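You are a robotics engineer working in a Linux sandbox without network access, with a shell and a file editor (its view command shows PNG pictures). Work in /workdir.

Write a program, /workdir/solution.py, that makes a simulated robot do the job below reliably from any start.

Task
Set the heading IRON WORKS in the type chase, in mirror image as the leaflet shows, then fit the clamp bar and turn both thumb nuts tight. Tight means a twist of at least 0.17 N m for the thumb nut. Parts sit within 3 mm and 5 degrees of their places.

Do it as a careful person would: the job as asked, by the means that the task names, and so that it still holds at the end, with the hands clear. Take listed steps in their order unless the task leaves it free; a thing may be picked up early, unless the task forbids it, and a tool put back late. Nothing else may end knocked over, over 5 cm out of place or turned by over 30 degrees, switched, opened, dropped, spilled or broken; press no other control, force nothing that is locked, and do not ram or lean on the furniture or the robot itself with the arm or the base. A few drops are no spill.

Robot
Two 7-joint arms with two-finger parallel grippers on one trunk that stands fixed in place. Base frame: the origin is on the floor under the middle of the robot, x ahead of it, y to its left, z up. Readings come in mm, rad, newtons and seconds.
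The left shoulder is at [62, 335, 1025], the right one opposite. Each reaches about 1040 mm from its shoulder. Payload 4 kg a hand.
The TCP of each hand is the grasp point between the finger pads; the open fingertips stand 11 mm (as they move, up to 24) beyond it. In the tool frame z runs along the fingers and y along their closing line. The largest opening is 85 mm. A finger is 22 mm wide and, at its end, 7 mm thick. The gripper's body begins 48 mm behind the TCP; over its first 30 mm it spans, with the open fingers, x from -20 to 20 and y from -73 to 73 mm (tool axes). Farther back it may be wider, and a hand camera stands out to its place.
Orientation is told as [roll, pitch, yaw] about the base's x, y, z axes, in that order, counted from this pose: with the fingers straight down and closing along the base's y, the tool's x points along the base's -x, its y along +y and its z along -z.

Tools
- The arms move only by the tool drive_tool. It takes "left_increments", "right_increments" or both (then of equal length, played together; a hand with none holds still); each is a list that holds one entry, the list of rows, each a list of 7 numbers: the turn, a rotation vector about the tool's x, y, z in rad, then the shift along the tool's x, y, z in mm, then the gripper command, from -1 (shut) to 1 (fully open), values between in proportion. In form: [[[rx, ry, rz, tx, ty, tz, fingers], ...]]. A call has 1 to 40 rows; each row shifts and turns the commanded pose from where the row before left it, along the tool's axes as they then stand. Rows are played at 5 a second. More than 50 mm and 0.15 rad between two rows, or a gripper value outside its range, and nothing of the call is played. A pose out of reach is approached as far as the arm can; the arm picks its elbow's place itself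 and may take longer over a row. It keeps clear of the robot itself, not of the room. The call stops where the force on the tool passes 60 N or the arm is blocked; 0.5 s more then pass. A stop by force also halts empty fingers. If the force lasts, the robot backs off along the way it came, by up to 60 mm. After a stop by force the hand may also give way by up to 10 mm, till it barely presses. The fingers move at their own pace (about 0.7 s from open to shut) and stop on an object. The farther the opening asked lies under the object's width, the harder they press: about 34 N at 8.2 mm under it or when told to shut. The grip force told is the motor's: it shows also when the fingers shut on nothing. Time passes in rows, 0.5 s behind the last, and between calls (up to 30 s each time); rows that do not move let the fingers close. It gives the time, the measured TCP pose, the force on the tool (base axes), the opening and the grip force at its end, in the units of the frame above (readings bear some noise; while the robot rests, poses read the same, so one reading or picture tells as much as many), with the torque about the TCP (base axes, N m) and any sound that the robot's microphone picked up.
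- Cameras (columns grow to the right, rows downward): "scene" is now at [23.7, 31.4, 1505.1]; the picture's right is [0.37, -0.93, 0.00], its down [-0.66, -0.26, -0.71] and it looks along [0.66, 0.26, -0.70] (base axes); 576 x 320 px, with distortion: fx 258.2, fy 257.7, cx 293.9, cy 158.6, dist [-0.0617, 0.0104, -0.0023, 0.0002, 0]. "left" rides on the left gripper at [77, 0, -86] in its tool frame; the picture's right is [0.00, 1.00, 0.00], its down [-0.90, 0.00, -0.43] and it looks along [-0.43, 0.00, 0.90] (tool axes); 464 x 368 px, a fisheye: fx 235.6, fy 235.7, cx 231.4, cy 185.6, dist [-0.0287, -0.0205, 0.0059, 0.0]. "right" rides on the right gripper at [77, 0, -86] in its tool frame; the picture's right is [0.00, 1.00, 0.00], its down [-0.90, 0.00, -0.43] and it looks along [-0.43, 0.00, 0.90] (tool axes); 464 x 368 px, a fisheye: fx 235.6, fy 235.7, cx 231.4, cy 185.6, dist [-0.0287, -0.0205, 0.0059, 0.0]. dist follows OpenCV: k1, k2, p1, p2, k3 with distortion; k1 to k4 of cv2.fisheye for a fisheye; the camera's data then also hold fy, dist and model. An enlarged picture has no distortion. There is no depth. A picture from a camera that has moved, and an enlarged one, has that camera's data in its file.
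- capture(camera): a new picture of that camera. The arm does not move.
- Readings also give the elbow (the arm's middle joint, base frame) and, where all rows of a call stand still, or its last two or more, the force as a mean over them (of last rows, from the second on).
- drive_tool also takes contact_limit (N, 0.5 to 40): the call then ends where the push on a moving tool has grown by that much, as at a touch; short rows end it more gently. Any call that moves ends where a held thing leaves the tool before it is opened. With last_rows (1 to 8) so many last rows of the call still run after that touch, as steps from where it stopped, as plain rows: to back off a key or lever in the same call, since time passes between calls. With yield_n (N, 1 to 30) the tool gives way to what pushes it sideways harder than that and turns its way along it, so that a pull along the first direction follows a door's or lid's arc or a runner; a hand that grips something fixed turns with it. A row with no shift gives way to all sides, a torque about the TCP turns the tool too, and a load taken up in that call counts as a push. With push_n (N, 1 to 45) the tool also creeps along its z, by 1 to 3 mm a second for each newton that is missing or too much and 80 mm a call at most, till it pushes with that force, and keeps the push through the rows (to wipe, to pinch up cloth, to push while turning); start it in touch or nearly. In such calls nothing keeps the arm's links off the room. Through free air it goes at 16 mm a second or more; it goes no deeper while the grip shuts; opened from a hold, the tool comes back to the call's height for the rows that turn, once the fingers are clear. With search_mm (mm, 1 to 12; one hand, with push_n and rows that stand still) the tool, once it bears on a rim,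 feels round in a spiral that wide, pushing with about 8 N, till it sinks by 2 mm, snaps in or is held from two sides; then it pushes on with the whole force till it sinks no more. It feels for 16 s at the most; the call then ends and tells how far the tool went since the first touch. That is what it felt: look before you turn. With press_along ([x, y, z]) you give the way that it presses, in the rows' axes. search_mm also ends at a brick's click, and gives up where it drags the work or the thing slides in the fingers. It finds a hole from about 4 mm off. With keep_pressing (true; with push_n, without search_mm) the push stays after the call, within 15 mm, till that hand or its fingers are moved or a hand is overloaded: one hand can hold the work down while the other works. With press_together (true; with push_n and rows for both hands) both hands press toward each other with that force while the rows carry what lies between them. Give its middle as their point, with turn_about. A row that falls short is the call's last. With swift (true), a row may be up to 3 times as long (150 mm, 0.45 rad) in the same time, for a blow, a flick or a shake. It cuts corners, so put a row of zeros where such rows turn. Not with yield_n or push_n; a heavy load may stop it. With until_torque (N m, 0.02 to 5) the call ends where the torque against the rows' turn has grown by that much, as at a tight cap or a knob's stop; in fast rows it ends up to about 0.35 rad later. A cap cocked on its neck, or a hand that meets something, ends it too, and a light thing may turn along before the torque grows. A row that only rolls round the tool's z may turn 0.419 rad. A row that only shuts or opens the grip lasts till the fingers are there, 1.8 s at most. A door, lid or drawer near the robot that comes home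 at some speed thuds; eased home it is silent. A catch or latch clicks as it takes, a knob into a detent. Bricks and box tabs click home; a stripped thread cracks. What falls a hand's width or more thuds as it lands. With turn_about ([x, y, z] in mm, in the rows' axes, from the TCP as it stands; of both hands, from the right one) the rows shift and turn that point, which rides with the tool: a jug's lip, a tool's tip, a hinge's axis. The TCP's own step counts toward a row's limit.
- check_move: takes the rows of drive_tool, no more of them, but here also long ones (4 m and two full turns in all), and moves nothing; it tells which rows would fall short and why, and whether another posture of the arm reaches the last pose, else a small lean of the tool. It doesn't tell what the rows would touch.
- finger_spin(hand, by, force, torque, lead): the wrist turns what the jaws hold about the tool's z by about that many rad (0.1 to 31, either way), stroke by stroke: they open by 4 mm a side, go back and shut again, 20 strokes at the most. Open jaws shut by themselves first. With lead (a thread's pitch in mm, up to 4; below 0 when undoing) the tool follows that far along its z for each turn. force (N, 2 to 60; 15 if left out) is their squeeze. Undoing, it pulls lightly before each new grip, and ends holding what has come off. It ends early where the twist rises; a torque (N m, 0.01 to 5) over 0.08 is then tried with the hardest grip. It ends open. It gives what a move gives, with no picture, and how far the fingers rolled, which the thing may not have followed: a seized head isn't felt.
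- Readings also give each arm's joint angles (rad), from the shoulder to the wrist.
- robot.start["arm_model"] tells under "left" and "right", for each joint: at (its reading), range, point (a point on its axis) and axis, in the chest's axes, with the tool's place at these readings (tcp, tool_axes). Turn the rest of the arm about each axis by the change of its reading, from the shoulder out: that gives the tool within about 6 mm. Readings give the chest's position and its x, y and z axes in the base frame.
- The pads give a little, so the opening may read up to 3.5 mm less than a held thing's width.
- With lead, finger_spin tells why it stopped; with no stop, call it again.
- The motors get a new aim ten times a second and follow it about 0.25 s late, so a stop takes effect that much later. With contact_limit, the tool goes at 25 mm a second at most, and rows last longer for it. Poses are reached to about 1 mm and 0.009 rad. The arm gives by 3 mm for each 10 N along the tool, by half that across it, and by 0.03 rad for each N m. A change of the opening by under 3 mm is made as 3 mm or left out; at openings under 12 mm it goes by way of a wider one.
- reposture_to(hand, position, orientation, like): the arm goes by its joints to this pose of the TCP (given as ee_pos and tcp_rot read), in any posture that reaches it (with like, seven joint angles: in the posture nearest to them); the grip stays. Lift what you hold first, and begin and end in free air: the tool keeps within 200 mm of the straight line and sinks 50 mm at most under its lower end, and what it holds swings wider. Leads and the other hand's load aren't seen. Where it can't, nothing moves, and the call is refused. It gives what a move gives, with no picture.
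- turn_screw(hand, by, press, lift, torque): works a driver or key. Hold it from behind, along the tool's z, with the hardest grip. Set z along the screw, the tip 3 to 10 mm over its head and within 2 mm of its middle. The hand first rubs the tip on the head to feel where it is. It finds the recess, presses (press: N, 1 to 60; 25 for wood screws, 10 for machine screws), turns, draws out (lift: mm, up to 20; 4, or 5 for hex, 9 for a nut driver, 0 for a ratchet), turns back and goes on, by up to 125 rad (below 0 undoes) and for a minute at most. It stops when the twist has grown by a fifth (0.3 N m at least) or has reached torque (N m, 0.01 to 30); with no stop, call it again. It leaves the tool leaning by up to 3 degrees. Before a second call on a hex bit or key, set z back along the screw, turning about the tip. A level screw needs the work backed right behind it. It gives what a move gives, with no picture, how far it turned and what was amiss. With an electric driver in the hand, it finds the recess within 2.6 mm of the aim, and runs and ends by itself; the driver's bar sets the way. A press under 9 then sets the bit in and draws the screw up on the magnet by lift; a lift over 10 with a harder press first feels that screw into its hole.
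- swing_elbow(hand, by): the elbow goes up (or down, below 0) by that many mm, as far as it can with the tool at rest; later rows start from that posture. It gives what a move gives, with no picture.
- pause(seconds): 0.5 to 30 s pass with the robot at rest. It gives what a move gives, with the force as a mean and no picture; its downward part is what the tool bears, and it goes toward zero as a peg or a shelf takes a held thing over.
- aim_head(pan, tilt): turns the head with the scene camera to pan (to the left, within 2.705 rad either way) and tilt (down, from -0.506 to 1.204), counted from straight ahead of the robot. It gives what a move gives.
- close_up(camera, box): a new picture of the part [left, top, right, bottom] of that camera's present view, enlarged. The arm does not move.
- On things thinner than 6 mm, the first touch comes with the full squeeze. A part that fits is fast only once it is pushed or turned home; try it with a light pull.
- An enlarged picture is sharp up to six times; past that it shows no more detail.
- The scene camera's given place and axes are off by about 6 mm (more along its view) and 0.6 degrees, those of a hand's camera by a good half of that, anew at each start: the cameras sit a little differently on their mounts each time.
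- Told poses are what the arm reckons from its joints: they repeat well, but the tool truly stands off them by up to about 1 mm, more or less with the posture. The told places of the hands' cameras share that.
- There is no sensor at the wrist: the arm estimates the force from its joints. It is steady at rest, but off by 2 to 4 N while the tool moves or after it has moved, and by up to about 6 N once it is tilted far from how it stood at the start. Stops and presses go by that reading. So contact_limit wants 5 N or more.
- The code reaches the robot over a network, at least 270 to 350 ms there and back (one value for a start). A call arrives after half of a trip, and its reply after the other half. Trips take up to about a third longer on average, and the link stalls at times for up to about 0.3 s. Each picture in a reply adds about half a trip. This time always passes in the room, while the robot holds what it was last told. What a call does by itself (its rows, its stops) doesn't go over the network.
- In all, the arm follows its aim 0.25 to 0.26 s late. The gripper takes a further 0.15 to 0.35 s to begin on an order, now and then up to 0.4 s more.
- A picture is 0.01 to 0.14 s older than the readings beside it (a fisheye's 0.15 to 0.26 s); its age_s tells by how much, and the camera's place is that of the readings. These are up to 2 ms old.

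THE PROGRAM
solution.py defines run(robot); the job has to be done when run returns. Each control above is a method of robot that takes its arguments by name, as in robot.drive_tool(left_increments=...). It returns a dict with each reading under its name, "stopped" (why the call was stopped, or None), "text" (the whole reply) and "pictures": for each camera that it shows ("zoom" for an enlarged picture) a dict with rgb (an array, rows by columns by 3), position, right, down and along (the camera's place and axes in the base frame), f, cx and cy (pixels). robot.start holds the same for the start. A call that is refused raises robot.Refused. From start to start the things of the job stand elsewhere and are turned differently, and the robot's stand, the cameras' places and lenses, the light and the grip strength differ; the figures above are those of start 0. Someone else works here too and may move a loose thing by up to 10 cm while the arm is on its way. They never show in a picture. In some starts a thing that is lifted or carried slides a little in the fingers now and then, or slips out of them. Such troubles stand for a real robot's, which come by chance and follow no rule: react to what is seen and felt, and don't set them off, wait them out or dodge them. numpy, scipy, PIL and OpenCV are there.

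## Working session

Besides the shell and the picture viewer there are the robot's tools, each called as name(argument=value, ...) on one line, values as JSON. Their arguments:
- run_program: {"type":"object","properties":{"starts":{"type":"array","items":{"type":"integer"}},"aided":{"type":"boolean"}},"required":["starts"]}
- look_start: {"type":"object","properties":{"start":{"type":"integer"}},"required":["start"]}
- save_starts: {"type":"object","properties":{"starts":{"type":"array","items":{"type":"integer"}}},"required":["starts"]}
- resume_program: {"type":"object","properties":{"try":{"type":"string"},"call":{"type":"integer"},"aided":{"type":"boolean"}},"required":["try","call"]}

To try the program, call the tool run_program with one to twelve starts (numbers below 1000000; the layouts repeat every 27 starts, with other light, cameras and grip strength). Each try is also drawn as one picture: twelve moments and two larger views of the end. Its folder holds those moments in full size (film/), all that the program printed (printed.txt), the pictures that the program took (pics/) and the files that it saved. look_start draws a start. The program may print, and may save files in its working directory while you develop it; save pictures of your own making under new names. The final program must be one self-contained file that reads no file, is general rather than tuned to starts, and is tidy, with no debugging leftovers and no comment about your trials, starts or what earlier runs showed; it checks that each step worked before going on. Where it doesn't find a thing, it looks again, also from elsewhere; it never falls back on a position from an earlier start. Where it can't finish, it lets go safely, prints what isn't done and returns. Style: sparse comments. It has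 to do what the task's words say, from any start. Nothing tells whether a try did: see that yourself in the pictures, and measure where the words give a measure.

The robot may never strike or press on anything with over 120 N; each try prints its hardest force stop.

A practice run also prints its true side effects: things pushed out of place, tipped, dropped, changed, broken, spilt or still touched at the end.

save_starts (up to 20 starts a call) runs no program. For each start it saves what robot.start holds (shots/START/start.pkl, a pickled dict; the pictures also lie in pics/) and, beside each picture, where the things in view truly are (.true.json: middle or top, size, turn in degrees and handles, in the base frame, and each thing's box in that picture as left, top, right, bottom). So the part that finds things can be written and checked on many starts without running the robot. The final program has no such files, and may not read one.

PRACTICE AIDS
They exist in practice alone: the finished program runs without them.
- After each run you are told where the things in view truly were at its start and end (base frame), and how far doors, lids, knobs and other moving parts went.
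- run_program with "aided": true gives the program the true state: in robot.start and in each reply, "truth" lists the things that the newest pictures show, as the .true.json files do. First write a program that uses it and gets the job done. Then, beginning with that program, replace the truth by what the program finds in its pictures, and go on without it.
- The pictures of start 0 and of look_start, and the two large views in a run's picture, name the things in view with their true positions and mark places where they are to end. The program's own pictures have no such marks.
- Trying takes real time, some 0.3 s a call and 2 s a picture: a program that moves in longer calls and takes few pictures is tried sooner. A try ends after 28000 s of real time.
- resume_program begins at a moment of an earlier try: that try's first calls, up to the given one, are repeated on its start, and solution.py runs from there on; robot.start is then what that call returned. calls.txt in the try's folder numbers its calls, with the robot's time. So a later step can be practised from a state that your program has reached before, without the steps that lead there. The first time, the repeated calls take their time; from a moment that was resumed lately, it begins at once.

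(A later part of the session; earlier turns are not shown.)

```bash
cd /workdir; cat src/c_arm.py src/d_job.py
```

```text
# ---------------------------------------------------------------- the arms

SHOULDERS = dict(left=np.array([62.0, 335, 1025]), right=np.array([62.0, -335, 1025]))
UPPER_ARM, FOREARM, WRIST, STRETCH = 421.0, 314.0, 309.5, 722.0


class Trouble(Exception):
    pass


def split(pose):
    """A hand's pose as its heading and its lean about its own level axes."""
    yaw = np.arctan2(pose[1, 0] - pose[0, 1], pose[0, 0] + pose[1, 1])
    return yaw, rotation_vector(flat(yaw=-yaw) @ pose)


def joined(position, yaw, lean=(0, 0, 0)):
    return flat(*position, yaw) @ frame(turn=lean)


def along(start, end, pose):
    """The pose on the straight way from start to end that is nearest to a pose."""
    way = end[:3, 3] - start[:3, 3]
    return shifted(end, way * (way @ (pose[:3, 3] - end[:3, 3])) / (way @ way + 1e-9))


class Arm:
    """One arm. Its poses are those of the hand frame, as the hand's camera tells them."""

    def __init__(self, robot, side):
        self.robot, self.side, self.shoulder = robot, side, SHOULDERS[side]
        self.optics = robot.start["pictures"][side]
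        self.lens, self.offset = np.zeros(6), np.zeros(3)
        self.read(robot.start)
        self.aim, self.gap = self.pose, min(self.opening, OPEN)

    def read(self, reply):
        self.reply = reply
        roll, pitch, yaw = reply[self.side + "_tcp_rot"]
        self.told = (flat(*reply[self.side + "_ee_pos"], yaw) @ frame(turn=(0, pitch, 0)) @ frame(turn=(roll, 0, 0)))
        self.opening = reply[self.side + "_opening"]
        self.squeeze = reply[self.side + "_finger_force"]
        self.force = np.array(reply[self.side + "_ft_force"])
        self.roll = reply[self.side + "_joint angles"][6]
        return reply["stopped"]

    @property
    def pose(self):
        return shifted(self.told, self.offset)

    def wrist(self, pose):
        return apply(pose, (0, 0, WRIST)) - self.shoulder

    def bearing(self, point):
        return np.arctan2(point[1] - self.shoulder[1], point[0] - self.shoulder[0])

    def twist(self, pose):
        """About how far the last joint stands from the middle of its range."""
        return wrap(split(pose)[0] - self.bearing(pose[:3, 3]) + PI)

    def slack(self, pose):
        """Positive where the arm reaches a pose with some room in every joint."""
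        wrist = self.wrist(pose)
        distance = norm(wrist)
        cosine = (FOREARM ** 2 + distance ** 2 - UPPER_ARM ** 2) / (2 * FOREARM * distance)
        dip = np.arccos(np.clip(cosine, -1, 1)) - np.arcsin(wrist[2] / distance)
        bend = np.arctan2(pose[2, 2], -pose[:2, 2] @ wrist[:2] / norm(wrist[:2])) - dip
        return min(STRETCH - distance, 100 * (bend - 0.35), 100 * (PI - 0.45 - abs(self.twist(pose))))

    def drawn_in(self, pose):
        wrist = self.wrist(pose)
        level = np.sqrt((STRETCH + 5) ** 2 - wrist[2] ** 2)
        return shifted(pose, -wrist * [1, 1, 0] * max(0, 1 - level / norm(wrist[:2])))

    def path(self, targets, step, turn):
        """The poses on the way through the targets, turning the way that the last joint has room for."""
        poses = [self.aim]
        sign = -1 if self.side == "left" else 1
        twist = sign * self.roll + wrap(self.twist(self.aim) - sign * self.roll)
        for target in targets:
            (yaw, lean), (_, end_lean) = split(poses[-1]), split(target)
            start, way = poses[-1][:3, 3], target[:3, 3] - poses[-1][:3, 3]
            swing = self.twist(target) - twist + self.bearing(target[:3, 3]) - self.bearing(start)
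            twist = self.twist(target)
            n = int(max(norm(way) / step, (abs(swing) + norm(end_lean - lean)) / turn)) + 1
            poses += [self.drawn_in(joined(start + t * way, yaw + t * swing, lean + t * (end_lean - lean)))
                      for t in np.arange(1, n) / n] + [target]
        return poses

    def drive(self, *targets, step=36.0, turn=0.14, settle=2, **options):
        """Returns why the arm stopped short, or None."""
        changes = [inv(a) @ b for a, b in itertools.pairwise(self.path(targets, step, turn))] + [np.eye(4)] * settle
        rows = [[*rotation_vector(c) * TOOL_AXES, *c[:3, 3] * TOOL_AXES, 2 * self.gap / OPEN - 1] for c in changes]
        for i in range(0, len(rows), 40):
            increments = {self.side + "_increments": [np.array(rows[i:i + 40]).tolist()]}
            stopped = self.read(self.robot.drive_tool(**increments, **options))
            if stopped:
                on_line = targets and "row's line" in stopped
                self.aim = along(self.aim, targets[0], self.pose) if on_line else self.pose
                return stopped
        self.aim = targets[-1] if targets else self.aim

    def arrived(self):
        """After a move through free air: evens out the aim with the reading, and tells whether they agree."""
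        miss = inv(self.aim) @ self.pose
        shift, turn = miss[:3, 3], rotation_vector(miss)
        self.aim = self.aim @ frame(0.25 * shift, 0.25 * turn) if norm(shift) < 3 and norm(turn) < 0.03 else self.pose
        return norm(shift) < 8 and norm(turn) < 0.08

    def move(self, *targets, **options):
        """A move through free air, which has to arrive."""
        stopped = self.drive(*targets, **options)
        if stopped or not self.arrived():
            raise Trouble(f"the {self.side} arm did not get where it was sent ({stopped or 'out of reach'})")

    def fingers(self, gap):
        self.gap = float(np.clip(gap, 0, OPEN))
        self.drive(settle=1)

    def spin(self, by, **options):
        """Turns what the fingers hold along its thread; returns why that ended early, or None."""
        stopped = self.read(self.robot.finger_spin(hand=self.side, by=by, lead=float(np.sign(by) * PITCH), **options))
        self.aim, self.gap = self.pose, self.opening
        return stopped

    def look(self, points):
        """An enlarged picture that shows these points."""
        q = apply(inv(self.pose @ MOUNT), points)
        radius = norm(q[:, :2], axis=1) + 1e-6
        angle = np.minimum(np.arctan2(radius, q[:, 2]), 0.8)
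        angle *= np.polyval([*self.optics["dist"][::-1], 1], angle ** 2)
        uv = q[:, :2] * (angle / radius * self.optics["f"])[:, None] + [self.optics["cx"], self.optics["cy"]]
        box = np.clip([uv.min(0), uv.max(0) + 1], 0, np.array(self.optics["rgb"].shape[1::-1]) - 1)
        view = View(self.robot.close_up(camera=self.side, box=[int(v) for v in box.ravel()])["pictures"]["zoom"], self)
        offset = view.hand[:3, 3] - self.told[:3, 3]
        self.aim, self.offset = shifted(self.aim, offset - self.offset), offset
        return view

    def look_round(self, point, angle):
        """An enlarged picture that spans this angle to each side of a point."""
        camera = self.pose @ MOUNT
        reach = np.tan(angle) * norm(point - camera[:3, 3])
        return self.look([point + s * reach * camera[:3, k] for k in (0, 1) for s in (1, -1)])

    def viewpoint(self, point, distance, twist=0.0, lean=0.0):
        """A pose with the camera aimed at a point, leaning toward the shoulder as far as the reach needs."""
        bearing = self.bearing(point)
        upright = flat(yaw=bearing + PI + twist)
        upright[:3, 3] = -apply(upright @ MOUNT, (0, 0, distance))
        poses = [frame(point, a * np.array([np.sin(bearing), -np.cos(bearing), 0])) @ upright
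                 for a in np.arange(lean, 1.0, 0.03)]
        return next((p for p in poses if norm(self.wrist(p)) < STRETCH - 15), self.drawn_in(poses[-1]))


# ---------------------------------------------------------------- the steps

class Step:
    def __init__(self, kind, place, name):
        self.kind, self.place, self.name = kind, place, name


def leaflet_lines():
    lines = []
    for number, (y, kinds) in enumerate(LINES, 1):
        widths = [SHAPES[kind].size[0] for kind in kinds]
        lines.append([Step(kind, flat(WALL - end + width / 2, y, FLOOR), f"{kind} in line {number}")
                      for kind, width, end in zip(kinds, widths, np.cumsum(widths))])
    return lines


TYPE_LINES = leaflet_lines()
BAR = Step("bar", flat(STUD_X - HOLE_X, 0, FLOOR), "clamp bar")
NUTS = [Step("nut", flat(STUD_X, s * STUD_Y, FLOOR + 10), f"thumb nut {n}") for n, s in ((1, 1), (2, -1))]
STEPS = [*TYPE_LINES[0], *TYPE_LINES[1], BAR, *NUTS]
WORKSPACE = [np.array([690.0, y, 740.0]) for y in (620, 420, 220, 20, -180)]
CARRY, HOVER = 45.0, 60.0
TORQUE = 0.3


# ---------------------------------------------------------------- looking about

class Scene:
    """What is known of the things on the table, and the ways to look at them."""

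    def __init__(self, robot):
        self.robot = robot
        self.left, self.right = Arm(robot, "left"), Arm(robot, "right")
        self.level = WORKSPACE[0][2]
        self.active = self.chase = self.table = self.held = None
        self.loose, self.done = [], []
        self.setbacks = 0

    @property
    def todo(self):
        return [step for step in STEPS if step not in self.done]

    def lacks(self, kind):
        return sum(part.kind == kind for part in self.loose) < sum(step.kind == kind for step in self.todo)

    def fitted(self, but=None):
        return [(self.chase @ step.place, bounds(step.kind)) for step in self.done if step is not but]

    def chase_boxes(self):
        return [(self.chase, box) for box in SHAPES["chase"].solids]

    def obstacles(self, but=None):
        return [part.solid for part in self.loose if part is not but] + self.chase_boxes() + self.fitted()

    def spot(self, pose, height=0.0):
        return np.array([*pose[:2, 3], self.level + height])

    def on_table(self, part):
        return part.upright and abs(part.pose[2, 3] - self.level) < 3

    def on_chase(self, part):
        return not box_distance(apply(inv(self.chase), part.centre) * [1, 1, 0], SHAPES["chase"].box) > 4

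    def use(self, arm):
        if self.active is not arm:
            self.park(self.right if arm is self.left else self.left)
            self.active = arm
        if arm is self.right and not arm.lens.any():
            arm.fingers(OPEN)
            calibrate(arm, [self.look_at_pads(arm)])

    def rise(self, arm, height=CARRY + 5):
        lift = self.level + height - apply(arm.aim, hand_points(round(arm.opening)))[:, 2].min()
        if lift > 0:
            arm.move(arm.drawn_in(raised(arm.aim, lift + 3)), settle=0)

    def room(self, hand, opening=OPEN):
        return self.table.room_at(apply(hand, hand_points(round(opening)))).min() if self.table else np.inf

    def clear_way(self, arm, *targets):
        """The targets, with a detour if the hand would swing into what stands at the back of the table."""
        def least_room(way):
            return min(self.room(pose, arm.gap) for pose in arm.path(way, 40, 0.3))

        start, *rest = targets
        ways = [[start, shifted(start, -back * EX), *[shifted(pose, -back * EX) for pose in rest], rest[-1]]
                for back in (40, 80, 120)]
        enough = min(3, self.room(start, arm.gap), self.room(rest[-1], arm.gap)) - 1
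        return next((way for way in [targets] + ways if least_room(way) > enough), ways[-1])

    def go(self, arm, pose, gap=OPEN):
        self.use(arm)
        self.rise(arm)
        arm.gap = gap
        arm.move(*self.clear_way(arm, arm.aim, arm.drawn_in(pose))[1:])

    def park(self, arm):
        self.rise(arm)
        point = arm.shoulder + [330, 0.5 * arm.shoulder[1], 35]
        up = arm.drawn_in(raised(arm.aim, np.clip(point[2] - arm.aim[2, 3], 0, 100)))
        arm.move(*self.clear_way(arm, up, flat(*point, arm.bearing(point) + PI)))

    def face(self, point, distance, twist=0.0, lean=0.0, gap=OPEN):
        """Aims the left hand's camera at a point; after a setback, from a slightly different side."""
        pose = self.left.viewpoint(point, distance, twist + 0.2 * np.sin(2.4 * self.setbacks), lean)
        self.go(self.left, shifted(pose, EX * min(0, self.room(pose) - 10)), gap)

    def look_at_pads(self, arm):
        half = arm.opening / 2 + 14
        return arm.look(apply(arm.pose, corners(((-11, -half, -32), (11, half, 32)))))

    def look_from_sides(self, point, angle):
        for twist, lean in ((0.0, 0.0), (2.0, 0.0), (-2.0, 0.0)):
            self.face(point, 230, twist, lean)
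            yield self.left.look_round(point, angle)

    def sweep(self, turn):
        twist, shift = ((0.0, (0, 0, 0)), (0.7, (-50, 60, 0)), (-0.7, (30, -60, 0)))[turn % 3]
        for point in WORKSPACE:
            point = np.array([*point[:2], self.level]) + shift
            self.face(point, 400, twist, 0.44)
            yield self.left.look_round(point, 0.53)

    def aim_of(self, view):
        eye, axis = view.camera[:3, 3], view.camera[:3, 2]
        return flat(*(eye + axis * (self.level - eye[2]) / axis[2]))

    def survey(self):
        views = list(self.sweep(self.setbacks))
        self.level = table_level(views, WORKSPACE)
        found = [part for view in views for part in find(view, "chase", self.aim_of(view), 250, spread=UNKNOWN_HEIGHT)]
        if not found or not self.learn_camera(max(found, key=lambda part: part.score).pose):
            raise Trouble("the chase was not found")
        self.table = Table(views, flat(*WORKSPACE[2][:2], self.level), self.chase)
        for view in views:
            self.note(view, self.aim_of(view), 270)
        spots = [part.centre for part in self.loose if part.score > 0.7] + list(apply(self.chase, corners(bounds("chase"))))
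        self.firm_ground = cv2.convexHull(np.float32(spots)[:, :2].copy())

    def learn_camera(self, chase):
        arm, pads, views = self.left, [], []
        for twist, distance, gap in ((2.0, 230, OPEN), (0.0, 290, 40), (-2.0, 230, OPEN)):
            self.face(apply(chase, (0, 0, 15)), distance, twist, gap=gap)
            views.append(arm.look(apply(chase, 1.15 * corners(bounds("chase")))))
            if twist >= 0:
                pads.append(self.look_at_pads(arm))
        self.chase, quality = calibrate(arm, pads, views, flat(*chase[:3, 3], yaw_of(chase)))
        self.level = self.chase[2, 3]
        return quality > 0.55

    def note(self, view, around, radius):
        """Updates the parts that stand on the table from a picture, and returns those seen in it."""
        cover = [(self.chase, SHAPES["chase"].box)] + self.fitted()
        cover += [part.solid for part in self.loose if not self.on_table(part)]
        seen = distinct([part for sort in ("letter", "spacer", "nut", "bar")
                         for part in find(view, sort, around, radius, cover, self.table) if part.score > 0.6])
        for part in seen:
            part.pose = flat(*self.spot(part.pose), yaw_of(part.pose))
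        self.loose = distinct(self.loose + seen)
        return seen

    def track_chase(self, views, cover=()):
        """Updates the chase's pose from pictures; tells whether it is still about where it was."""
        cover = self.fitted() + [part.solid for part in self.loose if apart(part.pose, self.chase) < 170] + list(cover)
        fits = [refine(views, "chase", self.chase, (5, 5, 0.12, 0.02, 0.02, 10), cover, reaches, starts=starts)
                for reaches, starts in ((REACHES[2:], ()), (REACHES, ()), ((), guesses((-4, -2, 2, 4), (-2, 0, 2))))]
        (pose, quality), _ = max(zip(fits, (0.06, 0.03, 0)), key=lambda pair: pair[0][1] + pair[1])
        if quality > 0.5:
            self.chase = flat(*pose[:2, 3], np.clip(pose[2, 3], self.level - 1, self.level + 1), yaw_of(pose))
        return quality > 0.5

    def find_chase(self):
        point = self.spot(self.chase)
        for twist in (0.0, 1.2, -1.2):
            self.face(point, 380, twist, 0.44)
            view = self.left.look_round(point, 0.55)
            for part in find(view, "chase", flat(*point), 170):
                before, self.chase = self.chase, part.pose
                if self.track_chase([view]):
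                    return self.note(view, flat(*point), 250)
                self.chase = before
        raise Trouble("the chase is not to be seen")

    def seek(self, kind, near=None):
        """Looks for a part that stands on the table: round where it was, else all over."""
        for twist in () if near is None else (0.0, 1.3):
            self.face(self.spot(near), 300, twist, 0.44)
            self.note(self.left.look_round(self.spot(near), 0.52), flat(*self.spot(near)), 190)
            if not self.lacks(kind):
                return
        if near is not None and self.locate(kind, near):
            return
        for view in self.sweep(self.setbacks + 1):
            self.note(view, self.aim_of(view), 270)
            if not self.lacks(kind):
                return
        raise Trouble(f"a {kind} is missing")

    def locate(self, kind, near, radius=75):
        """Looks from three sides for a part that may lie in any pose; tells whether it was found."""
        point = self.spot(near)
        views = list(self.look_from_sides(point + 15 * EZ, np.arctan((radius + 35) / 230)))
        if apart(near, self.chase) < 170:
            self.track_chase(views)
        solids = [(flat(*point), ((-500, -500, -50), (500, 500, 0)))]
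        solids += [(pose, box) for pose, box in self.obstacles() if apart(pose, near) < radius + 160]
        for part in find_fallen(views, kind, point, radius, solids)[:1]:
            if part.score > 0.4:
                if tilt_of(part.pose) < 0.12 and abs(part.pose[2, 3] - self.level) < 4:
                    part.pose = flat(*self.spot(part.pose), yaw_of(part.pose))
                self.loose.append(part)
                return True
        return False

    def recheck(self, part, grasp):
        """Looks at a part from just above its grasp; tells whether it is still there."""
        arm = grasp.arm
        self.go(arm, raised(part.pose @ grasp.grip, HOVER), grasp.width + grasp.spare)
        view = arm.look_round(part.centre, 0.5)
        self.loose.remove(part)
        if not self.on_table(part):
            pose, quality = refine([view], part.kind, part.pose, (2, 2, 0.1, 0.1, 0.1, 0.1), self.obstacles(),
                                   middle=flat(*part.centre))
            if quality > 0.25:
                part.pose = pose
                self.loose.append(part)
            return quality > 0.25
        for other in self.note(view, part.pose, 65):
            if other.kind == part.kind and apart(other.pose, part.pose) < 20 and other in self.loose:
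                turn = wrap(yaw_of(other.pose) - yaw_of(part.pose), part.shape.period)
                part.pose, part.score = flat(*other.pose[:3, 3], yaw_of(part.pose) + turn), other.score
                self.loose[self.loose.index(other)] = part
                return True
        return False

    def measure(self, step, views, slid=8.0):
        """The part at a step's place, if it is there. A block may have slid away from the end wall by so much."""
        place = self.chase @ step.place
        cover = self.chase_boxes() + self.fitted(step) * (slid < 10)
        if step.kind == "nut":
            spread, starts = (0.1, 0.1, 6, 0.1, 0.1, 0.1), guesses(z=range(0, 12, 2))
        elif step.kind == "bar":
            spread, starts = (0.2, 0.2, 6, 0.1, 0.1, 0.5), guesses(z=range(0, 20, 2))
        else:
            spread, starts = (slid, 1, 0.1, 0.1, 0.1, 2), guesses(np.arange(2, -slid, -2))
        part = Part(step.kind, *refine(views, step.kind, place, spread, cover, starts=starts))
        return part if part.score > 0.38 else None

    def offset(self, step, part):
        return (inv(self.chase @ step.place) @ part.pose)[:3, 3]
```

```bash
cd /workdir; cat src/e_hands.py
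```

```text
# ---------------------------------------------------------------- picking and placing

class Grasp:
    """A way to hold a part. grip is the hand's pose in the part's frame."""

    def __init__(self, arm, grip, width, spare):
        self.arm, self.grip, self.width, self.spare = arm, grip, width, spare


def pinch(width, x=0.0, y=0.0, z=0.0, yaw=0.0, lean=0.0):
    """The hand's pose with the fingertips at a point, leaning about their closing line."""
    return flat(x, y, z, yaw) @ frame(turn=(0, lean, 0)) @ flat(z=fingertip(width))


def pad_share(length, height, x, z, lean):
    """How much of a face the pads cover with their tips at (x, z) from its middle, as a share of a full grip."""
    u, v = np.meshgrid(np.linspace(-0.47, 0.47, 15) * length - x, np.linspace(-0.47, 0.47, 15) * height - z)
    covered = (abs(u * np.cos(lean) - v * np.sin(lean)) < 11) & (u * np.sin(lean) + v * np.cos(lean) > 0)
    return min(1.0, covered.mean() * length * height / (min(length, 22) * min(height, 13)))


def face_up(part):
    """The axis of a part that points most nearly up."""
    return max(np.vstack([np.eye(3), -np.eye(3)]), key=lambda axis: part.pose[2, :3] @ axis)


class Handler(Scene):
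    """Moves parts about."""

    def __init__(self, robot):
        super().__init__(robot)
        self.grasp = None
        self.lost, self.disturbed = [], False
        self.chance = np.random.default_rng(0)

    def clearance(self, hand, opening, obstacles):
        points = apply(hand, hand_points(round(opening)))
        return min([self.table.room_at(points).min(), 3 * (points[:, 2].min() - self.level)]
                   + [box_distance(apply(inv(pose), points), box).min() for pose, box in obstacles
                      if apart(pose, hand) < 250])

    def slack(self, arm, hand, lift=CARRY):
        return min(arm.slack(hand), arm.slack(raised(hand, lift)))

    def fitting_grips(self, step, chase):
        """The width that the left hand spans to put a part in its place, and the grips that are in reach."""
        place = chase @ step.place
        if step.kind == "nut":
            width, grips = 24, [pinch(24, z=2.5, yaw=self.left.bearing(place[:3, 3]) + PI - yaw_of(place))]
        elif step.kind == "bar":
            width, grips = 46, [pinch(46, 0, 6, 5.5, yaw) for yaw in (PI / 2, -PI / 2)]
        else:
            half = SHAPES[step.kind].size[0] / 2
            back = max(0.0, 12.5 - half) if step.place[0, 3] + half < WALL - 1 else 0.0
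            width, grips = 30, [pinch(30, -back, 0, 11.7, yaw) for yaw in (0, PI)]
        return width, [grip for grip in grips if self.slack(self.left, place @ grip, CARRY - FLOOR) > 0
                       and self.room(place @ grip, width + 6) > 0]

    def workable(self, part, options, obstacles, most=12):
        """Of (cost, arm, grip, width), the grasps that are in reach and have room, best first."""
        rated = []
        for cost, arm, grip, width in sorted(options, key=lambda option: option[0]):
            hand = part.pose @ grip
            slack = self.slack(arm, hand)
            for spare in (12.0, 7.0) if slack > 0 else ():
                room = self.clearance(hand, width + spare, obstacles)
                if room > 1.5 and self.clearance(hand, width, obstacles) > 0.5:
                    cost += self.chance.normal() * min(self.setbacks, 3) - min(room, 6) - min(slack, 30) / 15
                    rated.append((cost - 0.4 * spare, Grasp(arm, grip, width, spare)))
                    break
            if len(rated) >= 5 * most:
                break
        return [grasp for _, grasp in sorted(rated, key=lambda pair: pair[0])[:most]]

    def direct_grasp(self, part, step, obstacles):
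        """A grasp that serves both for picking the part and for fitting it."""
        arm = self.left
        width, grips = self.fitting_grips(step, self.chase)
        options = []
        for grip, turn in itertools.product(grips * part.upright, np.arange(0, 2 * PI - 0.01, part.shape.period)):
            swing = arm.twist(part.pose @ flat(yaw=turn) @ grip) - arm.twist(self.chase @ step.place @ grip)
            options.append((0.5 * abs(swing), arm, flat(yaw=turn) @ grip, width))
        return next(iter(self.workable(part, options, obstacles, 4)), None)

    def shifting_grasps(self, part, up):
        """Grasps with either hand, leaning if need be, that can leave a part with this axis of its own up."""
        rest = centre_of(part.kind) @ inv(righting(face_up(part)))
        size = abs(part.shape.size @ rest[:3, :3])
        round_sided = part.kind == "nut" and abs(rest[2, 2]) > 0.9
        options = []
        for turn in np.arange(0, 2 * PI - 0.01, PI / 8 if round_sided else PI / 2):
            axes = rest @ flat(yaw=turn)
            length, width, height = size if abs(np.cos(turn)) > 0.5 else size[[1, 0, 2]]
            if width > 60 or abs(axes[:3, 1] @ up) > 0.1:
                continue
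            length = 6 if part.kind == "nut" and width > 20 else length
            rolls = {0.0, 0.1, -0.1, -round(np.arcsin((part.pose @ axes)[2, 1]), 1)}
            offsets = (-30, -15, 0, 15, 30) if part.kind == "bar" else (-5, 0, 5)
            depths = np.maximum(height / 2 - np.array([13, 10, 7, 4]), 2.5 - height / 2)
            for lean, x, z in itertools.product(np.arange(-10, 11) / 10, offsets, set(depths)):
                share = pad_share(length, height, x, z, lean)
                for roll in rolls if share > 0.4 else ():
                    grip = axes @ frame(turn=(roll, 0, 0)) @ pinch(width, x, 0, z, 0, lean)
                    hand, tilt = part.pose @ grip, tilt_of(righting(up) @ grip)
                    if max(tilt_of(hand), tilt) < 1.01 and abs(hand[2, 1]) < 0.45:
                        cost = (6 * (tilt_of(hand) + tilt) + 25 * abs(roll) + 15 * abs(hand[2, 1]) - 8 * share
                                + 6 * abs(x) / max(length, 20))
                        options += [(cost + 2 * (arm is not self.active), arm, grip, width)
                                    for arm in (self.left, self.right)]
        return self.workable(part, options, self.obstacles(part))

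    def free_place(self, part, grasp, up, step=None, keep_off=()):
        """A bare place on the table where this grasp can leave the part, ready for its step."""
        obstacles = self.obstacles(part) + list(keep_off)
        lying = frame(turn=rotation_vector(righting(part.pose[:3, :3] @ up) @ part.pose)) @ inv(centre_of(part.kind))
        lying = raised(lying, -lowest(part.kind, lying))
        if apply(lying @ grasp.grip, hand_points(round(grasp.width)))[:, 2].min() < 1:
            return None
        radius = norm(np.sort(part.shape.size)[1:]) / 2
        grid = np.mgrid[-400:401:15, -500:501:15, 0:1].reshape(3, -1).T + self.spot(self.chase)
        room = np.min([box_distance(apply(inv(pose), grid), box) for pose, box in obstacles], axis=0) - radius
        firm = np.array([cv2.pointPolygonTest(self.firm_ground, (x, y), True) for x, y, _ in grid])
        good = ((room > 12) & (firm > radius - 30) & (self.table.margin(grid) > radius + 20)
                & (norm(grid[:, :2] - self.left.shoulder[:2], axis=1) < STRETCH - 30))
        cost = (norm(grid - part.pose[:3, 3], axis=1) + 0.5 * norm(grid - self.chase[:3, 3], axis=1)
                - 8 * np.minimum(room, 35 if up[2] > 0.9 else 70) + 20 * self.setbacks * self.chance.normal(size=len(grid)))
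        turns = sorted(np.arange(-5, 7) * PI / 6, key=abs)
        for point, turn in itertools.product(grid[good][np.argsort(cost[good])][:150], turns):
            there = Part(part.kind, flat(*point, turn) @ lying)
            hand = there.pose @ grasp.grip
            if (self.slack(grasp.arm, hand) > 5 and self.clearance(hand, grasp.width + 8, obstacles) > 3
                    and (step is None or not there.upright or self.direct_grasp(there, step, obstacles))):
                return there.pose

    def lose(self, part):
        """Notes that a part lies about there, in no known pose."""
        self.lost.append(part)
        self.disturbed |= apart(part.pose, self.chase) < 200

    def pick(self, part, grasp):
        arm, hand = grasp.arm, part.pose @ grasp.grip
        arm.gap = grasp.width + grasp.spare
        arm.move(raised(hand, 26), settle=1)
        blocked = arm.drive(hand, contact_limit=8) and arm.pose[2, 3] > hand[2, 3] + 2
        if not blocked:
            arm.fingers(grasp.width - 10)
        if part in self.loose:
            self.loose.remove(part)
        if blocked or not -2.5 < arm.opening - grasp.width < (2.5 if part.upright else 7):
            arm.fingers(grasp.width + grasp.spare)
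            self.lose(part)
            raise Trouble("the fingers met something on the way down" if blocked else "the fingers did not close on it")
        miss = inv(hand) @ arm.pose
        grasp.grip = grasp.grip @ frame(miss[:3, 3] * [1, 0, 1], rotation_vector(miss) * EY)
        self.held, self.grasp = part, grasp

    def bear(self, *poses, **options):
        """Takes the held part through these poses of its own; returns why the arm stopped short, or None."""
        arm, part = self.grasp.arm, self.held
        stopped = arm.drive(*[pose @ self.grasp.grip for pose in poses], **options)
        part.pose = arm.pose @ inv(self.grasp.grip)
        if arm.opening < self.grasp.width - 4 or "left the tool" in (stopped or ""):
            self.held = None
            self.lose(part)
            arm.fingers(self.grasp.width + 4)
            self.rise(arm, 90)
            raise Trouble("it slipped out of the fingers")
        return stopped

    def aloft(self, pose):
        """A pose of the held part, at the height where it and the hand pass over everything."""
        hand = apply(pose @ self.grasp.grip, hand_points(round(self.grasp.width)))
        return raised(pose, self.level + CARRY - min(lowest(self.held.kind, pose), hand[:, 2].min()))

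    def route(self, start, end):
        """The held part's way, which goes round the chase and not over it where that is not much longer."""
        arm, grip = self.grasp.arm, self.grasp.grip
        radius = norm(self.held.shape.size[:2]) / 2
        x, y = SHAPES["chase"].size[:2] / 2 + radius + 5
        abreast = np.clip(apply(inv(self.chase), end[:3, 3])[0], -x, x)
        points = apply(self.chase, [(a, b, 0) for a in (-x, abreast, x) for b in (-y, y)])
        stops = [shifted(end, (point - end[:3, 3]) * [1, 1, 0]) for point in points]
        stops = [stop for stop in stops if arm.slack(stop @ grip) > 0 and self.room(stop @ grip) > 5]
        weight = 12 if self.held.kind == "bar" else 2.5

        def cost(way):
            total = 10.0 * len(way)
            for a, b in itertools.pairwise(way):
                line = apply(inv(self.chase), np.linspace(a[:3, 3], b[:3, 3], 25)) * [1, 1, 0]
                over = box_distance(line, ((RAIL_END + radius / 2, -55, 0), (100, 55, 0))) < radius - 5
                total += apart(a, b) * (1 + weight * over.mean())
            return total

        return min(([start, *via, end] for n in range(3) for via in itertools.permutations(stops, n)), key=cost)

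    def carry(self, pose):
        """Takes the held part to above a pose."""
        arm, grip = self.grasp.arm, self.grasp.grip
        way = self.route(self.aloft(arm.aim @ inv(grip)), self.aloft(pose))
        way = [hand @ inv(grip) for hand in self.clear_way(arm, *[stop @ grip for stop in way])]
        if self.bear(*way, step=28.0) or not arm.arrived():
            raise Trouble("the arm did not get there with it")

    def release(self, spare):
        self.grasp.arm.fingers(self.grasp.arm.opening + spare)
        part, self.held = self.held, None
        return part

    def put_down(self, pose):
        arm = self.grasp.arm
        self.carry(pose)
        self.bear(raised(pose, 16), settle=0)
        self.bear(raised(pose, -0.5), contact_limit=6)
        settled = self.held.pose[2, 3] < pose[2, 3] + 3 and abs(arm.opening - self.grasp.width) < 2
        part = self.release(8.0)
        part.pose, part.score = pose, 0.6
        if settled and part.upright:
            self.loose.append(part)
        else:
            self.lose(part)
        self.rise(arm)

    def plan_shift(self, part, step, keep_off):
        """A grasp and a place: upright if that can be had, else a quarter turn nearer to it, else as it lies."""
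        now = face_up(part)
        ups = [EZ] if now[2] > 0.9 else [EZ, now] if now[2] > -0.9 else [EY, -EY, EX, -EX, now]
        for up in ups if lowest(part.kind, part.pose) < self.level + 4 and max(abs(part.pose[2, :3])) > 0.98 else [now]:
            for grasp in self.shifting_grasps(part, up):
                pose = self.free_place(part, grasp, up, step, keep_off)
                if pose is not None:
                    return grasp, pose
        return None, None

    def shift(self, part, step=None, keep_off=(), depth=0):
        """Moves a part to a free place on the table, or else a neighbour that is in the way of that."""
        grasp, pose = self.plan_shift(part, step, keep_off)
        if grasp is None:
            near = [other for other in self.loose if other is not part and apart(other.pose, part.pose) < 90
                    and any(step.kind == other.kind for step in STEPS)]
            if near and not depth:
                return self.shift(min(near, key=lambda other: apart(other.pose, part.pose)), None,
                                  [(flat(*self.spot(part.pose)), ((-60, -60, 0), (60, 60, 20)))], 1)
            self.loose.remove(part)
            self.lose(part)
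            raise Trouble("there is no way to move it")
        if not self.recheck(part, grasp):
            return self.seek(part.kind, part.pose)
        self.pick(part, grasp)
        self.put_down(pose)

    def take(self, step):
        """Gets a part for this step into the left hand, held as the step needs it."""
        checked = None
        for _ in range(8):
            parts = sorted((p for p in self.loose if p.kind == step.kind), key=lambda p: (p is not checked, -p.score))
            plans = ((part, self.direct_grasp(part, step, self.obstacles(part))) for part in parts)
            part, grasp = next((plan for plan in plans if plan[1]), (None, None))
            if self.lost:
                self.find_lost()
            elif not parts:
                self.seek(step.kind)
            elif grasp is None:
                checked = self.shift(parts[0], step)
            elif part is checked:
                self.go(grasp.arm, raised(part.pose @ grasp.grip, HOVER), grasp.width + grasp.spare)
                self.pick(part, grasp)
                return self.match_turn(step)
            elif self.recheck(part, grasp):
                checked = part
            else:
                self.seek(step.kind, part.pose)
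        raise Trouble("it could not be picked up")

    def match_turn(self, step):
        """Counts a symmetric part as turned so that the grip on it is one that can fit it."""
        part, grasp = self.held, self.grasp
        grips = self.fitting_grips(step, self.chase)[1]
        turns = [flat(yaw=turn) for turn in np.arange(0, 2 * PI - 0.01, part.shape.period)]
        turn = min(turns, key=lambda turn: min(norm(turn @ grasp.grip - grip) for grip in grips))
        part.pose, grasp.grip = part.pose @ inv(turn), turn @ grasp.grip

    def find_lost(self):
        while self.lost:
            part = self.lost[0]
            if not self.locate(part.kind, part.pose, 75 + 25 * min(self.setbacks // 2, 3)):
                self.seek(part.kind, part.pose)
            self.lost.pop(0)
```

```bash
cd /workdir; cat src/f_job.py; cat dev/build.py dev/dbg.py dev/load.py dev/plan.py
```

```text
# ---------------------------------------------------------------- the job

class Job(Handler):
    def run(self):
        for _ in range(5 * len(STEPS)):
            if not self.todo or self.setbacks > 9:
                break
            step = self.todo[0]
            try:
                if self.table is None:
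                    self.survey()
                self.put_right()
                if step is self.todo[0]:
                    self.fit(step)
                    self.done.append(step)
                    self.setbacks = 0
                    self.disturbed = self.todo[:1] == [BAR]
            except (Trouble, self.robot.Refused) as trouble:
                print(f"{step.name}: {trouble}; trying again")
                self.setbacks += 1

    def finish(self):
        """Lets go, checks the whole work once more and takes the hands away."""
        for action in (self.empty_hand, self.inspect, lambda: self.park(self.active or self.left)):
            try:
                action()
            except (Trouble, self.robot.Refused) as trouble:
                print(trouble)
        print("Not done: " + ", ".join(step.name for step in self.todo) if self.todo else "All is set and tight.")

    def inspect(self):
        if self.done:
            views = self.look_over_chase()
            for step in list(self.done):
                part = self.measure(step, views)
                if part is None or norm(self.offset(step, part)) > 3:
                    self.done.remove(step)

    # ------------------------------------------------------------ putting things right

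    def empty_hand(self):
        if self.held:
            pose = self.free_place(self.held, self.grasp, face_up(self.held))
            if pose is None:
                raise Trouble("there is no room to put it down")
            self.put_down(pose)

    def put_right(self):
        """Deals with whatever is held, lost or astray in the chase."""
        self.empty_hand()
        for _ in range(2 * len(STEPS)):
            self.find_lost()
            strays = [part for part in self.loose if self.on_chase(part)]
            if strays:
                self.shift(max(strays, key=lambda part: 5 * part.centre[2] - apply(inv(self.chase), part.centre)[0]))
                self.disturbed = True
            elif self.disturbed:
                self.take_stock()
            else:
                return

    def look_over_chase(self):
        for _ in range(2):
            views = list(itertools.islice(self.look_from_sides(self.spot(self.chase, 20), 0.5), 2))
            if self.track_chase(views):
                return views
            self.find_chase()
        raise Trouble("the chase is not to be seen")

    def take_stock(self):
        """Checks the type that is set; closes gaps in it, and takes back the steps of what has left its channel."""
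        views = self.look_over_chase()
        self.disturbed = False
        for line in TYPE_LINES if BAR not in self.done else ():
            line = [step for step in line if step in self.done]
            parts = [self.measure(step, views) or self.measure(step, views, 70) for step in line]
            if None in parts:
                for step, part in list(zip(line, parts))[parts.index(None):]:
                    self.done.remove(step)
                    if part:
                        self.loose.append(part)
                    else:
                        self.lose(Part(step.kind, self.chase @ step.place))
            elif parts and self.offset(line[-1], parts[-1])[0] < -1.2:
                self.close_gap(line[-1], parts[-1])

    # ------------------------------------------------------------ bringing the chase within reach

    def chase_in_reach(self, chase, margin=0.0):
        away = chase[:3, 3] - self.left.shoulder
        chase = shifted(chase, margin * away * [1, 1, 0] / norm(away[:2]))
        return all(self.fitting_grips(step, chase)[1] for step in self.todo)

    def draw_chase_near(self):
        arm = self.left
        toward = arm.bearing(self.chase[:3, 3]) + PI
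        needed = {step.kind for step in STEPS}
        plans = []
        for angle in toward + np.arange(-4, 5) / 5:
            ways = (d * np.array([np.cos(angle), np.sin(angle), 0]) for d in range(10, 200, 4))
            way = next((w for w in ways if self.chase_in_reach(shifted(self.chase, w), 8)), None)
            if way is not None:
                swept = [(shifted(self.chase, t * way), SHAPES["chase"].box) for t in (0.3, 0.65, 1)]
                blockers = [part for part in self.loose if any(
                    box_distance(apply(inv(pose), part.centre), box) < norm(part.shape.size[:2]) / 2 + 8
                    for pose, box in swept)]
                cost = norm(way) + sum(4 if part.kind in needed else 500 for part in blockers)
                plans.append((cost, way, swept, blockers))
        if not plans:
            raise Trouble("the chase cannot be brought within reach")
        _, way, swept, blockers = min(plans, key=lambda plan: plan[0])
        if blockers:
            return self.shift(blockers[0], keep_off=swept)
        options = [(abs(x) / 20 + abs(y) / 15 + 10 * abs(lean), arm,
                    pinch(width, x, y, FLOOR + 2 + 11 * abs(lean), yaw, lean), width)
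                   for y, width in ((0, 14.5), (46.3, 17.4), (-46.3, 17.4)) for x in range(-25, 70, 15)
                   for yaw in (0, PI) for lean in (0, 0.2, -0.2, 0.4, -0.4)]
        options += [(8 + 10 * abs(lean), arm, pinch(14, WALL + 7, y, FLOOR + 2 + 11 * abs(lean), yaw, lean), 14)
                    for y in (LINE_Y, -LINE_Y) for yaw in (PI / 2, -PI / 2) for lean in (0, 0.2, -0.2)]
        obstacles = [part.solid for part in self.loose] + self.fitted()
        for grasp in self.workable(Part("chase", self.chase), options, obstacles, 40):
            end = shifted(self.chase @ grasp.grip, way)
            if arm.slack(end) > 0 and self.clearance(end, grasp.width + 8, obstacles) > 1:
                return self.drag_chase(grasp, way)
        raise Trouble("the chase cannot be gripped")

    def drag_chase(self, grasp, way):
        arm = grasp.arm
        self.go(arm, raised(self.chase @ grasp.grip, HOVER), grasp.width + 10)
        if not self.track_chase([arm.look_round(self.spot(self.chase), 0.6)]):
            return self.find_chase()
        hand = self.chase @ grasp.grip
        arm.move(raised(hand, 22), settle=1)
        self.disturbed = True
        if arm.drive(hand, contact_limit=8) and arm.pose[2, 3] > hand[2, 3] + 2:
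            raise Trouble("the fingers met something over the chase")
        arm.fingers(0)
        if abs(arm.opening - grasp.width) < 3:
            arm.drive(shifted(hand, way * (1 + 2 / norm(way))), shifted(hand, way), step=6.0)
            self.chase = shifted(self.chase, (arm.pose[:3, 3] - hand[:3, 3]) * [1, 1, 0])
        arm.fingers(grasp.width + 8)
        self.go(arm, raised(arm.aim, HOVER + 20), grasp.width + 8)
        if not self.track_chase([arm.look_round(self.spot(self.chase), 0.6)]):
            self.find_chase()
        self.disturbed = False

    # ------------------------------------------------------------ fitting

    def fit(self, step):
        for _ in range(12):
            if self.chase_in_reach(self.chase, 0 if self.done else 5):
                break
            self.draw_chase_near()
            self.find_lost()
        self.take(step)
        seen = self.inspect_hold()
        self.carry(self.chase @ step.place)
        self.line_up(seen)
        self.disturbed = True
        dict(bar=self.fit_bar, nut=self.fit_nut).get(step.kind, self.fit_block)(step)

    def look_at_hold(self):
        """A close picture of the held part, its pose in the hand by that picture, and how well that fits."""
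        part = self.held
        view = self.left.look(apply(part.pose, corners(np.add(bounds(part.kind), [[-7], [7]]))))
        pose, quality = refine([view], part.kind, part.pose, (3, 0.4, 3, 0.3, 10, 0.5),
                               middle=view.hand @ flat(z=5 - fingertip(self.grasp.width)),
                               starts=guesses((-3, 0, 3), z=(1, -2, -5), pitch=(-12, 0, 12)))
        return view, inv(view.hand) @ pose, quality

    def inspect_hold(self):
        """While the part still stands, learns where along the pads it sits."""
        part, grasp = self.held, self.grasp
        view, seen, quality = self.look_at_hold()
        if quality < 0.35:
            self.lose(self.release(grasp.spare))
            raise Trouble("the fingers hold something else than was expected")
        middle = view.hand @ flat(z=5 - fingertip(grasp.width))
        pose, _ = refine([view], part.kind, part.pose, (2, 0.4, 0.05, 0.1, 0.1, 0.5), middle=middle,
                         starts=guesses((-2, 0, 2)))
        grasp.grip = grasp.grip @ flat(x=-(inv(middle) @ pose @ inv(part.pose) @ middle)[0, 3])
        return seen

    def line_up(self, seen):
        """Allows for any slide of the held part, and checks the chase under it."""
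        arm, part, grasp = self.left, self.held, self.grasp
        _, now, quality = self.look_at_hold()
        slide = now @ inv(seen)
        tips = np.array([0, 0, 5 - fingertip(grasp.width)])
        shift, turn = apply(slide, tips) - tips, rotation_vector(slide)[1]
        if quality > 0.35 and (norm(shift) > 1.5 or abs(turn) > 0.07):
            grasp.grip = grasp.grip @ inv(frame(tips + shift * [1, 0, 1], (0, turn, 0)) @ frame(-tips))
            part.pose = arm.pose @ inv(grasp.grip)
        if quality < 0.35 or abs(shift[0]) > 3 or abs(shift[2]) > 5 or abs(turn) > 0.2:
            raise Trouble("it has slid in the fingers")
        if not self.track_chase([arm.look_round(apply(arm.pose, (-15, 0, -60)), 0.62)], [part.solid]):
            self.disturbed = True
            raise Trouble("the chase is not where it was")

    def at(self, step, x=0.0, z=0.0):
        return self.chase @ flat(x, 0, z) @ step.place

    def height(self, step):
        return self.offset(step, self.held)[2]

    def check(self, step):
        """Lifts the hand off the part just fitted, and measures that part."""
        arm, place = self.left, self.at(step)
        arm.move(raised(arm.aim, 35))
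        views = [arm.look_round(apply(place, (0, 0, 12)), 0.55)]
        self.track_chase(views, [(place, bounds(step.kind))])
        part = self.measure(step, views) or self.measure(step, self.look_over_chase())
        if part is None:
            if step in self.done:
                self.done.remove(step)
            self.lose(Part(step.kind, place))
            raise Trouble("it is not seen in its place")
        return part

    def fit_block(self, step):
        self.bear(self.at(step, -3, 26), settle=1)
        self.left.arrived()
        self.bear(self.at(step, -3, 13), contact_limit=8, settle=0)
        self.bear(self.at(step, -3, 0.4), contact_limit=12)
        if self.height(step) > 3.5:
            raise Trouble("it did not go into the channel")
        part = self.push_home(step)
        if self.offset(step, part)[0] < -1.5:
            self.close_gap(step, part)

    def push_home(self, step):
        arm = self.left
        way = (3 - self.offset(step, self.held)[0]) * self.chase[:3, 0]
        arm.drive(shifted(arm.aim, way), contact_limit=9, step=max(1.0, norm(way) / 25))
        self.release(4.0)
        return self.check(step)

    def close_gap(self, step, part):
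        for _ in range(3):
            grasp = self.direct_grasp(part, step, self.chase_boxes())
            if grasp is None:
                return
            self.go(grasp.arm, raised(part.pose @ grasp.grip, 35), grasp.width + grasp.spare)
            if step in self.done:
                self.done.remove(step)
            self.pick(part, grasp)
            part = self.push_home(step)
            if self.offset(step, part)[0] > -1.8:
                break

    def fit_bar(self, step):
        arm = self.left
        self.bear(self.at(step, -0.3, 24), settle=1)
        arm.arrived()
        self.bear(self.at(step, -0.3, 14.3), contact_limit=8)
        if self.height(step) > 17.5:
            self.bear(push_n=9, search_mm=3)
            arm.aim = arm.pose
        if self.height(step) > 17.5:
            raise Trouble("it did not go over the studs")
        self.release(6.0)
        part = self.check(step)
        if self.offset(step, part)[2] > 2 and not self.press_bar(step):
            self.lose(part)
            raise Trouble("it does not sit flat")

    def press_bar(self, step):
        arm = self.left
        tips = self.at(step) @ flat(HOLE_X, 0, 10)
        hand = flat(*tips[:3, 3], split(arm.aim)[0]) @ flat(z=fingertip(0))
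        self.go(arm, raised(hand, 35), 0)
        arm.drive(raised(hand, -3), contact_limit=15)
        seated = arm.pose[2, 3] < hand[2, 3] + 2
        self.rise(arm)
        return seated

    def fit_nut(self, step):
        arm = self.left
        self.bear(self.at(step, z=14), settle=1)
        arm.arrived()
        self.bear(self.at(step, z=5), contact_limit=6, step=2.0)
        self.held, tight = None, False
        for _ in range(5):
            stopped = arm.spin(25, force=20, torque=TORQUE)
            tight = "torque" in (stopped or "")
            if tight or arm.opening < 28:
                break
        hand = arm.aim
        part = self.check(step)
        if not tight or self.offset(step, part)[2] > 2.5:
            arm.move(hand)
            for _ in range(3):
                if arm.spin(-25, force=20):
                    break
            arm.fingers(36)
            self.lose(part)
            raise Trouble("it did not run down tight")


def run(robot):
    job = Job(robot)
    job.run()
    job.finish()
import glob,sys
extra=sys.argv[1:]
s=''.join(open(f).read() for f in sorted(glob.glob('/workdir/src/[a-y]_*.py'))).rstrip()+'\n'
for f in extra: s+='\n\n'+open(f).read()
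open('/workdir/solution.py','w').write(s)
compile(s,'solution.py','exec'); print(len(s.splitlines()),'lines')
import pickle, sys, time, traceback
np.set_printoptions(precision=2, suppress=True, linewidth=220)
LOG=[]; OUT=open('trace.txt','w')
def tr(*a): print(*a,file=OUT,flush=True)
def kind_of(n): return {'type chase':'chase','spacing block':'spacer','clamp bar':'bar','thumb nut':'nut'}.get(n, n[7].upper() if n.startswith('letter') else None)
class Spy:
    def __init__(s,r): s.r=r; s.start=r.start; s.Refused=r.Refused; s.n=0; s.job=None
    def __getattr__(s,n):
        def f(**k):
            r=getattr(s.r,n)(**k); s.n+=1
            fr=sys._getframe(1); st=[]
            while fr:
                if fr.f_code.co_name not in ('play','drive','move','look','look_round','run','attempt','fit','w','<module>','_run','bear','<genexpr>') and fr.f_code.co_filename==sys._getframe(0).f_code.co_filename: st.append(fr.f_code.co_name)
                fr=fr.f_back
            tag='<'.join(st[:3]); j=s.job
            if n=='close_up':
                a=j.left if k['camera']=='left' else j.right; p=dict(r['pictures']['zoom']); p['rgb']=cv2.imencode('.png',p['rgb'])[1]
                LOG.append(dict(n=s.n,tag=tag,pic=p,truth=r.get('truth'),opening=a.opening,side=a.side,lens=a.lens.copy(),chase=j.chase,level=j.level,done=len(j.done),held=j.held and (j.held.kind,j.grasp.grip),loose=[(p.kind,p.pose,p.score) for p in j.loose]))
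                tr(s.n,'pic',len(LOG)-1,tag)
            elif n!='check_move':
                h='left' if 'left_increments' in k or k.get('hand')=='left' else 'right'
                snd=[l for l in r['text'].split('\n') if 'sound' in l.lower() or 'heard' in l.lower()]
                tr(s.n,tag,h[0],'t',r['clock'],r[h+'_ee_pos'],'F',r[h+'_ft_force'],'op',r[h+'_opening'],'q7',round(r[h+'_joint angles'][6],1),(r['stopped'] or '')[:70],*snd,*[f'{q}={r[q]}' for q in ('fingers rolled','strokes') if q in r])
            return r
        return f
def _wrap(name,after):
    old=getattr(Job,name)
    def w(self,*a,**k):
        r=old(self,*a,**k); after(self,r,*a,**k); return r
    setattr(Job,name,w)
_wrap('survey',lambda j,r:tr('SURVEY level',round(j.level,2),'lens',j.left.lens,[(p.kind,*map(int,p.pose[:2,3]),round(float(p.score),2)) for p in j.loose]))
if hasattr(Job,'report'): _wrap('report',lambda j,r,s,off,q:tr('REPORT',s.name,off[:3,3],round(yaw_of(off)*100,1),'q',round(q,2)))
_print=print
def print(*a,**k):
    _print(*a,**k)
    if 'file' not in k: _print('PRINT',*a,file=OUT,flush=True)
_run=run; _init=Job.__init__
def _i(self,robot): _init(self,robot); robot.job=self
Job.__init__=_i
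def run(robot):
    t=time.time(); c=time.process_time()
    try: _run(Spy(robot))
    finally: pickle.dump(LOG,open('log.pkl','wb')); tr('real',round(time.time()-t),'cpu',round(time.process_time()-c))
import glob,pickle,time,json,types
G={}
for f in sorted(glob.glob('/workdir/src/[a-y]_*.py')): exec(compile(open(f).read(),f,'exec'),G)
globals().update({k:v for k,v in G.items() if not k.startswith('__')})
np.set_printoptions(precision=2,suppress=True,linewidth=200)
def kind_of(n): return {'type chase':'chase','spacing block':'spacer','clamp bar':'bar','thumb nut':'nut'}.get(n, n[7].upper() if n.startswith('letter') else None)
def mkarm(e=None,op=85): return types.SimpleNamespace(lens=np.zeros(6) if e is None else np.array(e,float),opening=op)
def overlay(view,items,z=2,cover=()):
    im=cv2.resize((255*(view.rgb/255)**.7).astype(np.uint8),None,fx=z,fy=z,interpolation=cv2.INTER_CUBIC)
    for shape,pose in items:
        local=inv(view.camera)@pose; s=visible_samples(view,shape,local,cover)
        for uv in view.pixels(apply(local,s[:,:3])): cv2.circle(im,tuple(int(q) for q in (uv+.5)*z),1,(0,255,0),-1)
    return im[...,::-1].copy()
def loadlog(d):
    L=pickle.load(open(glob.glob(f'/workdir/runs/{d}*/log.pkl')[0] if '/' not in d else d,'rb'))
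    for e in L:
        if e.get('pic') is not None and e['pic']['rgb'].ndim<3: e['pic']['rgb']=cv2.imdecode(e['pic']['rgb'],1)
    return L
def viewof(e,lens=None): return View(e['pic'],mkarm(e['lens'] if lens is None else lens,e['opening']))
import sys; sys.path.insert(0,'dev')
from load import *
def layout(n):
    T={}
    for f in glob.glob(f'/workdir/shots/{n}/**/*.true.json',recursive=True):
        t=json.load(open(f)); t=t.get('things',t) if isinstance(t,dict) else t
        for q in t: T[(q['name'],round(q['centre'][0]),round(q['centre'][1]))]=q
    P=[Part(kind_of(t['name']),flat(*t['centre'][:2],740,np.radians(t['yaw']))) for t in T.values() if kind_of(t['name'])]
    for k,x in (('E',690),('M',770)):
        if not any(p.kind==k for p in P): P.append(Part(k,flat(x,560,740,-PI/2)))
    return P
class FJob(Job):
    def __init__(s,n,rng=None):
        st=pickle.load(open(f'/workdir/shots/{n}/start.pkl','rb')); Job.__init__(s,types.SimpleNamespace(start=st))
        P=layout(n); s.chase=[p for p in P if p.kind=='chase'][0].pose; s.loose=[p for p in P if p.kind!='chase']; s.level=740.; s.ev=[]; s.c0=s.chase.copy()
        t=Table.__new__(Table); t.middle=flat(690,220,740); Y,X=np.mgrid[-700:701:4,-700:701:4]; X=X+690; Y=Y+220
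        xb=max(858,max([p.pose[0,3] for p in s.loose if p.pose[1,3]>237])+38)
        top=(X>485)&(Y<790)&~((X>xb)&(Y>250))&~((X>868)&(Y>-184)&(Y<=250))&(X<1000)
        t.inside=ndimage.distance_transform_edt(top)*4; b=~top&np.maximum.accumulate(top,axis=1); t.room=(ndimage.distance_transform_edt(~b)-ndimage.distance_transform_edt(b))*4; s.table=t; s.active=s.left
        if rng is not None:
            for p in s.loose:
                if p.kind in 'EM' or rng.random()>.3: continue
                for _ in range(20):
                    a=rng.uniform(0,2*PI); q=flat(*(p.pose[:2,3]+rng.uniform(30,100)*np.array([np.cos(a),np.sin(a)])),740,rng.uniform(-PI,PI)); r=norm(p.shape.size[:2])/2
                    if t.margin(q[:3,3])>r+10 and all(box_distance(apply(inv(o),q[:3,3]),b)>r+8 for o,b in s.obstacles(p)): p.pose=q; break
    def recheck(s,part,g): s.active=g.arm; return True
    def pick(s,part,g): s.loose.remove(part); s.held,s.grasp=part,g
    def put_down(s,pose):
        l=split(s.grasp.grip)[1][1]; s.ev.append(f'{s.held.kind[:3]}{s.grasp.arm.side[0].upper()}{l:.1f}'); s.held.pose=pose; s.loose.append(s.held); s.held=None
    def drag_chase(s,g,way): s.chase=shifted(s.chase,way); s.ev.append(f'CH{norm(way):.0f}')
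    def seek(s,*a): raise Trouble('seek')
    def carry(s,pose): assert s.left.slack(pose@s.grasp.grip)>-1,'bad grip'
    def line_up(s,step): pass
    def fit_block(s,step): s.held=None
    fit_bar=fit_nut=fit_block
    def attempt(s,step): s.fit(step)
    def survey(s): pass
if __name__=='__main__':
    seed=int(sys.argv[1]); N=[int(a) for a in sys.argv[2:]] or range(27)
    for n in N:
        j=FJob(n,np.random.default_rng(seed*100+n) if seed else None); t=time.time()
        try: j.run(); r='ok'
        except Trouble as e: st=j.steps[len(j.done)]; r=f'FAIL {st.name}: {e} {[(*p.pose[:2,3].round(),round(np.degrees(yaw_of(p.pose)))) for p in j.loose if p.kind==st.kind]}'.replace('np.float64','')
        if r!='ok' or not seed: print(n,r,' '.join(j.ev),round(time.time()-t,1))
```

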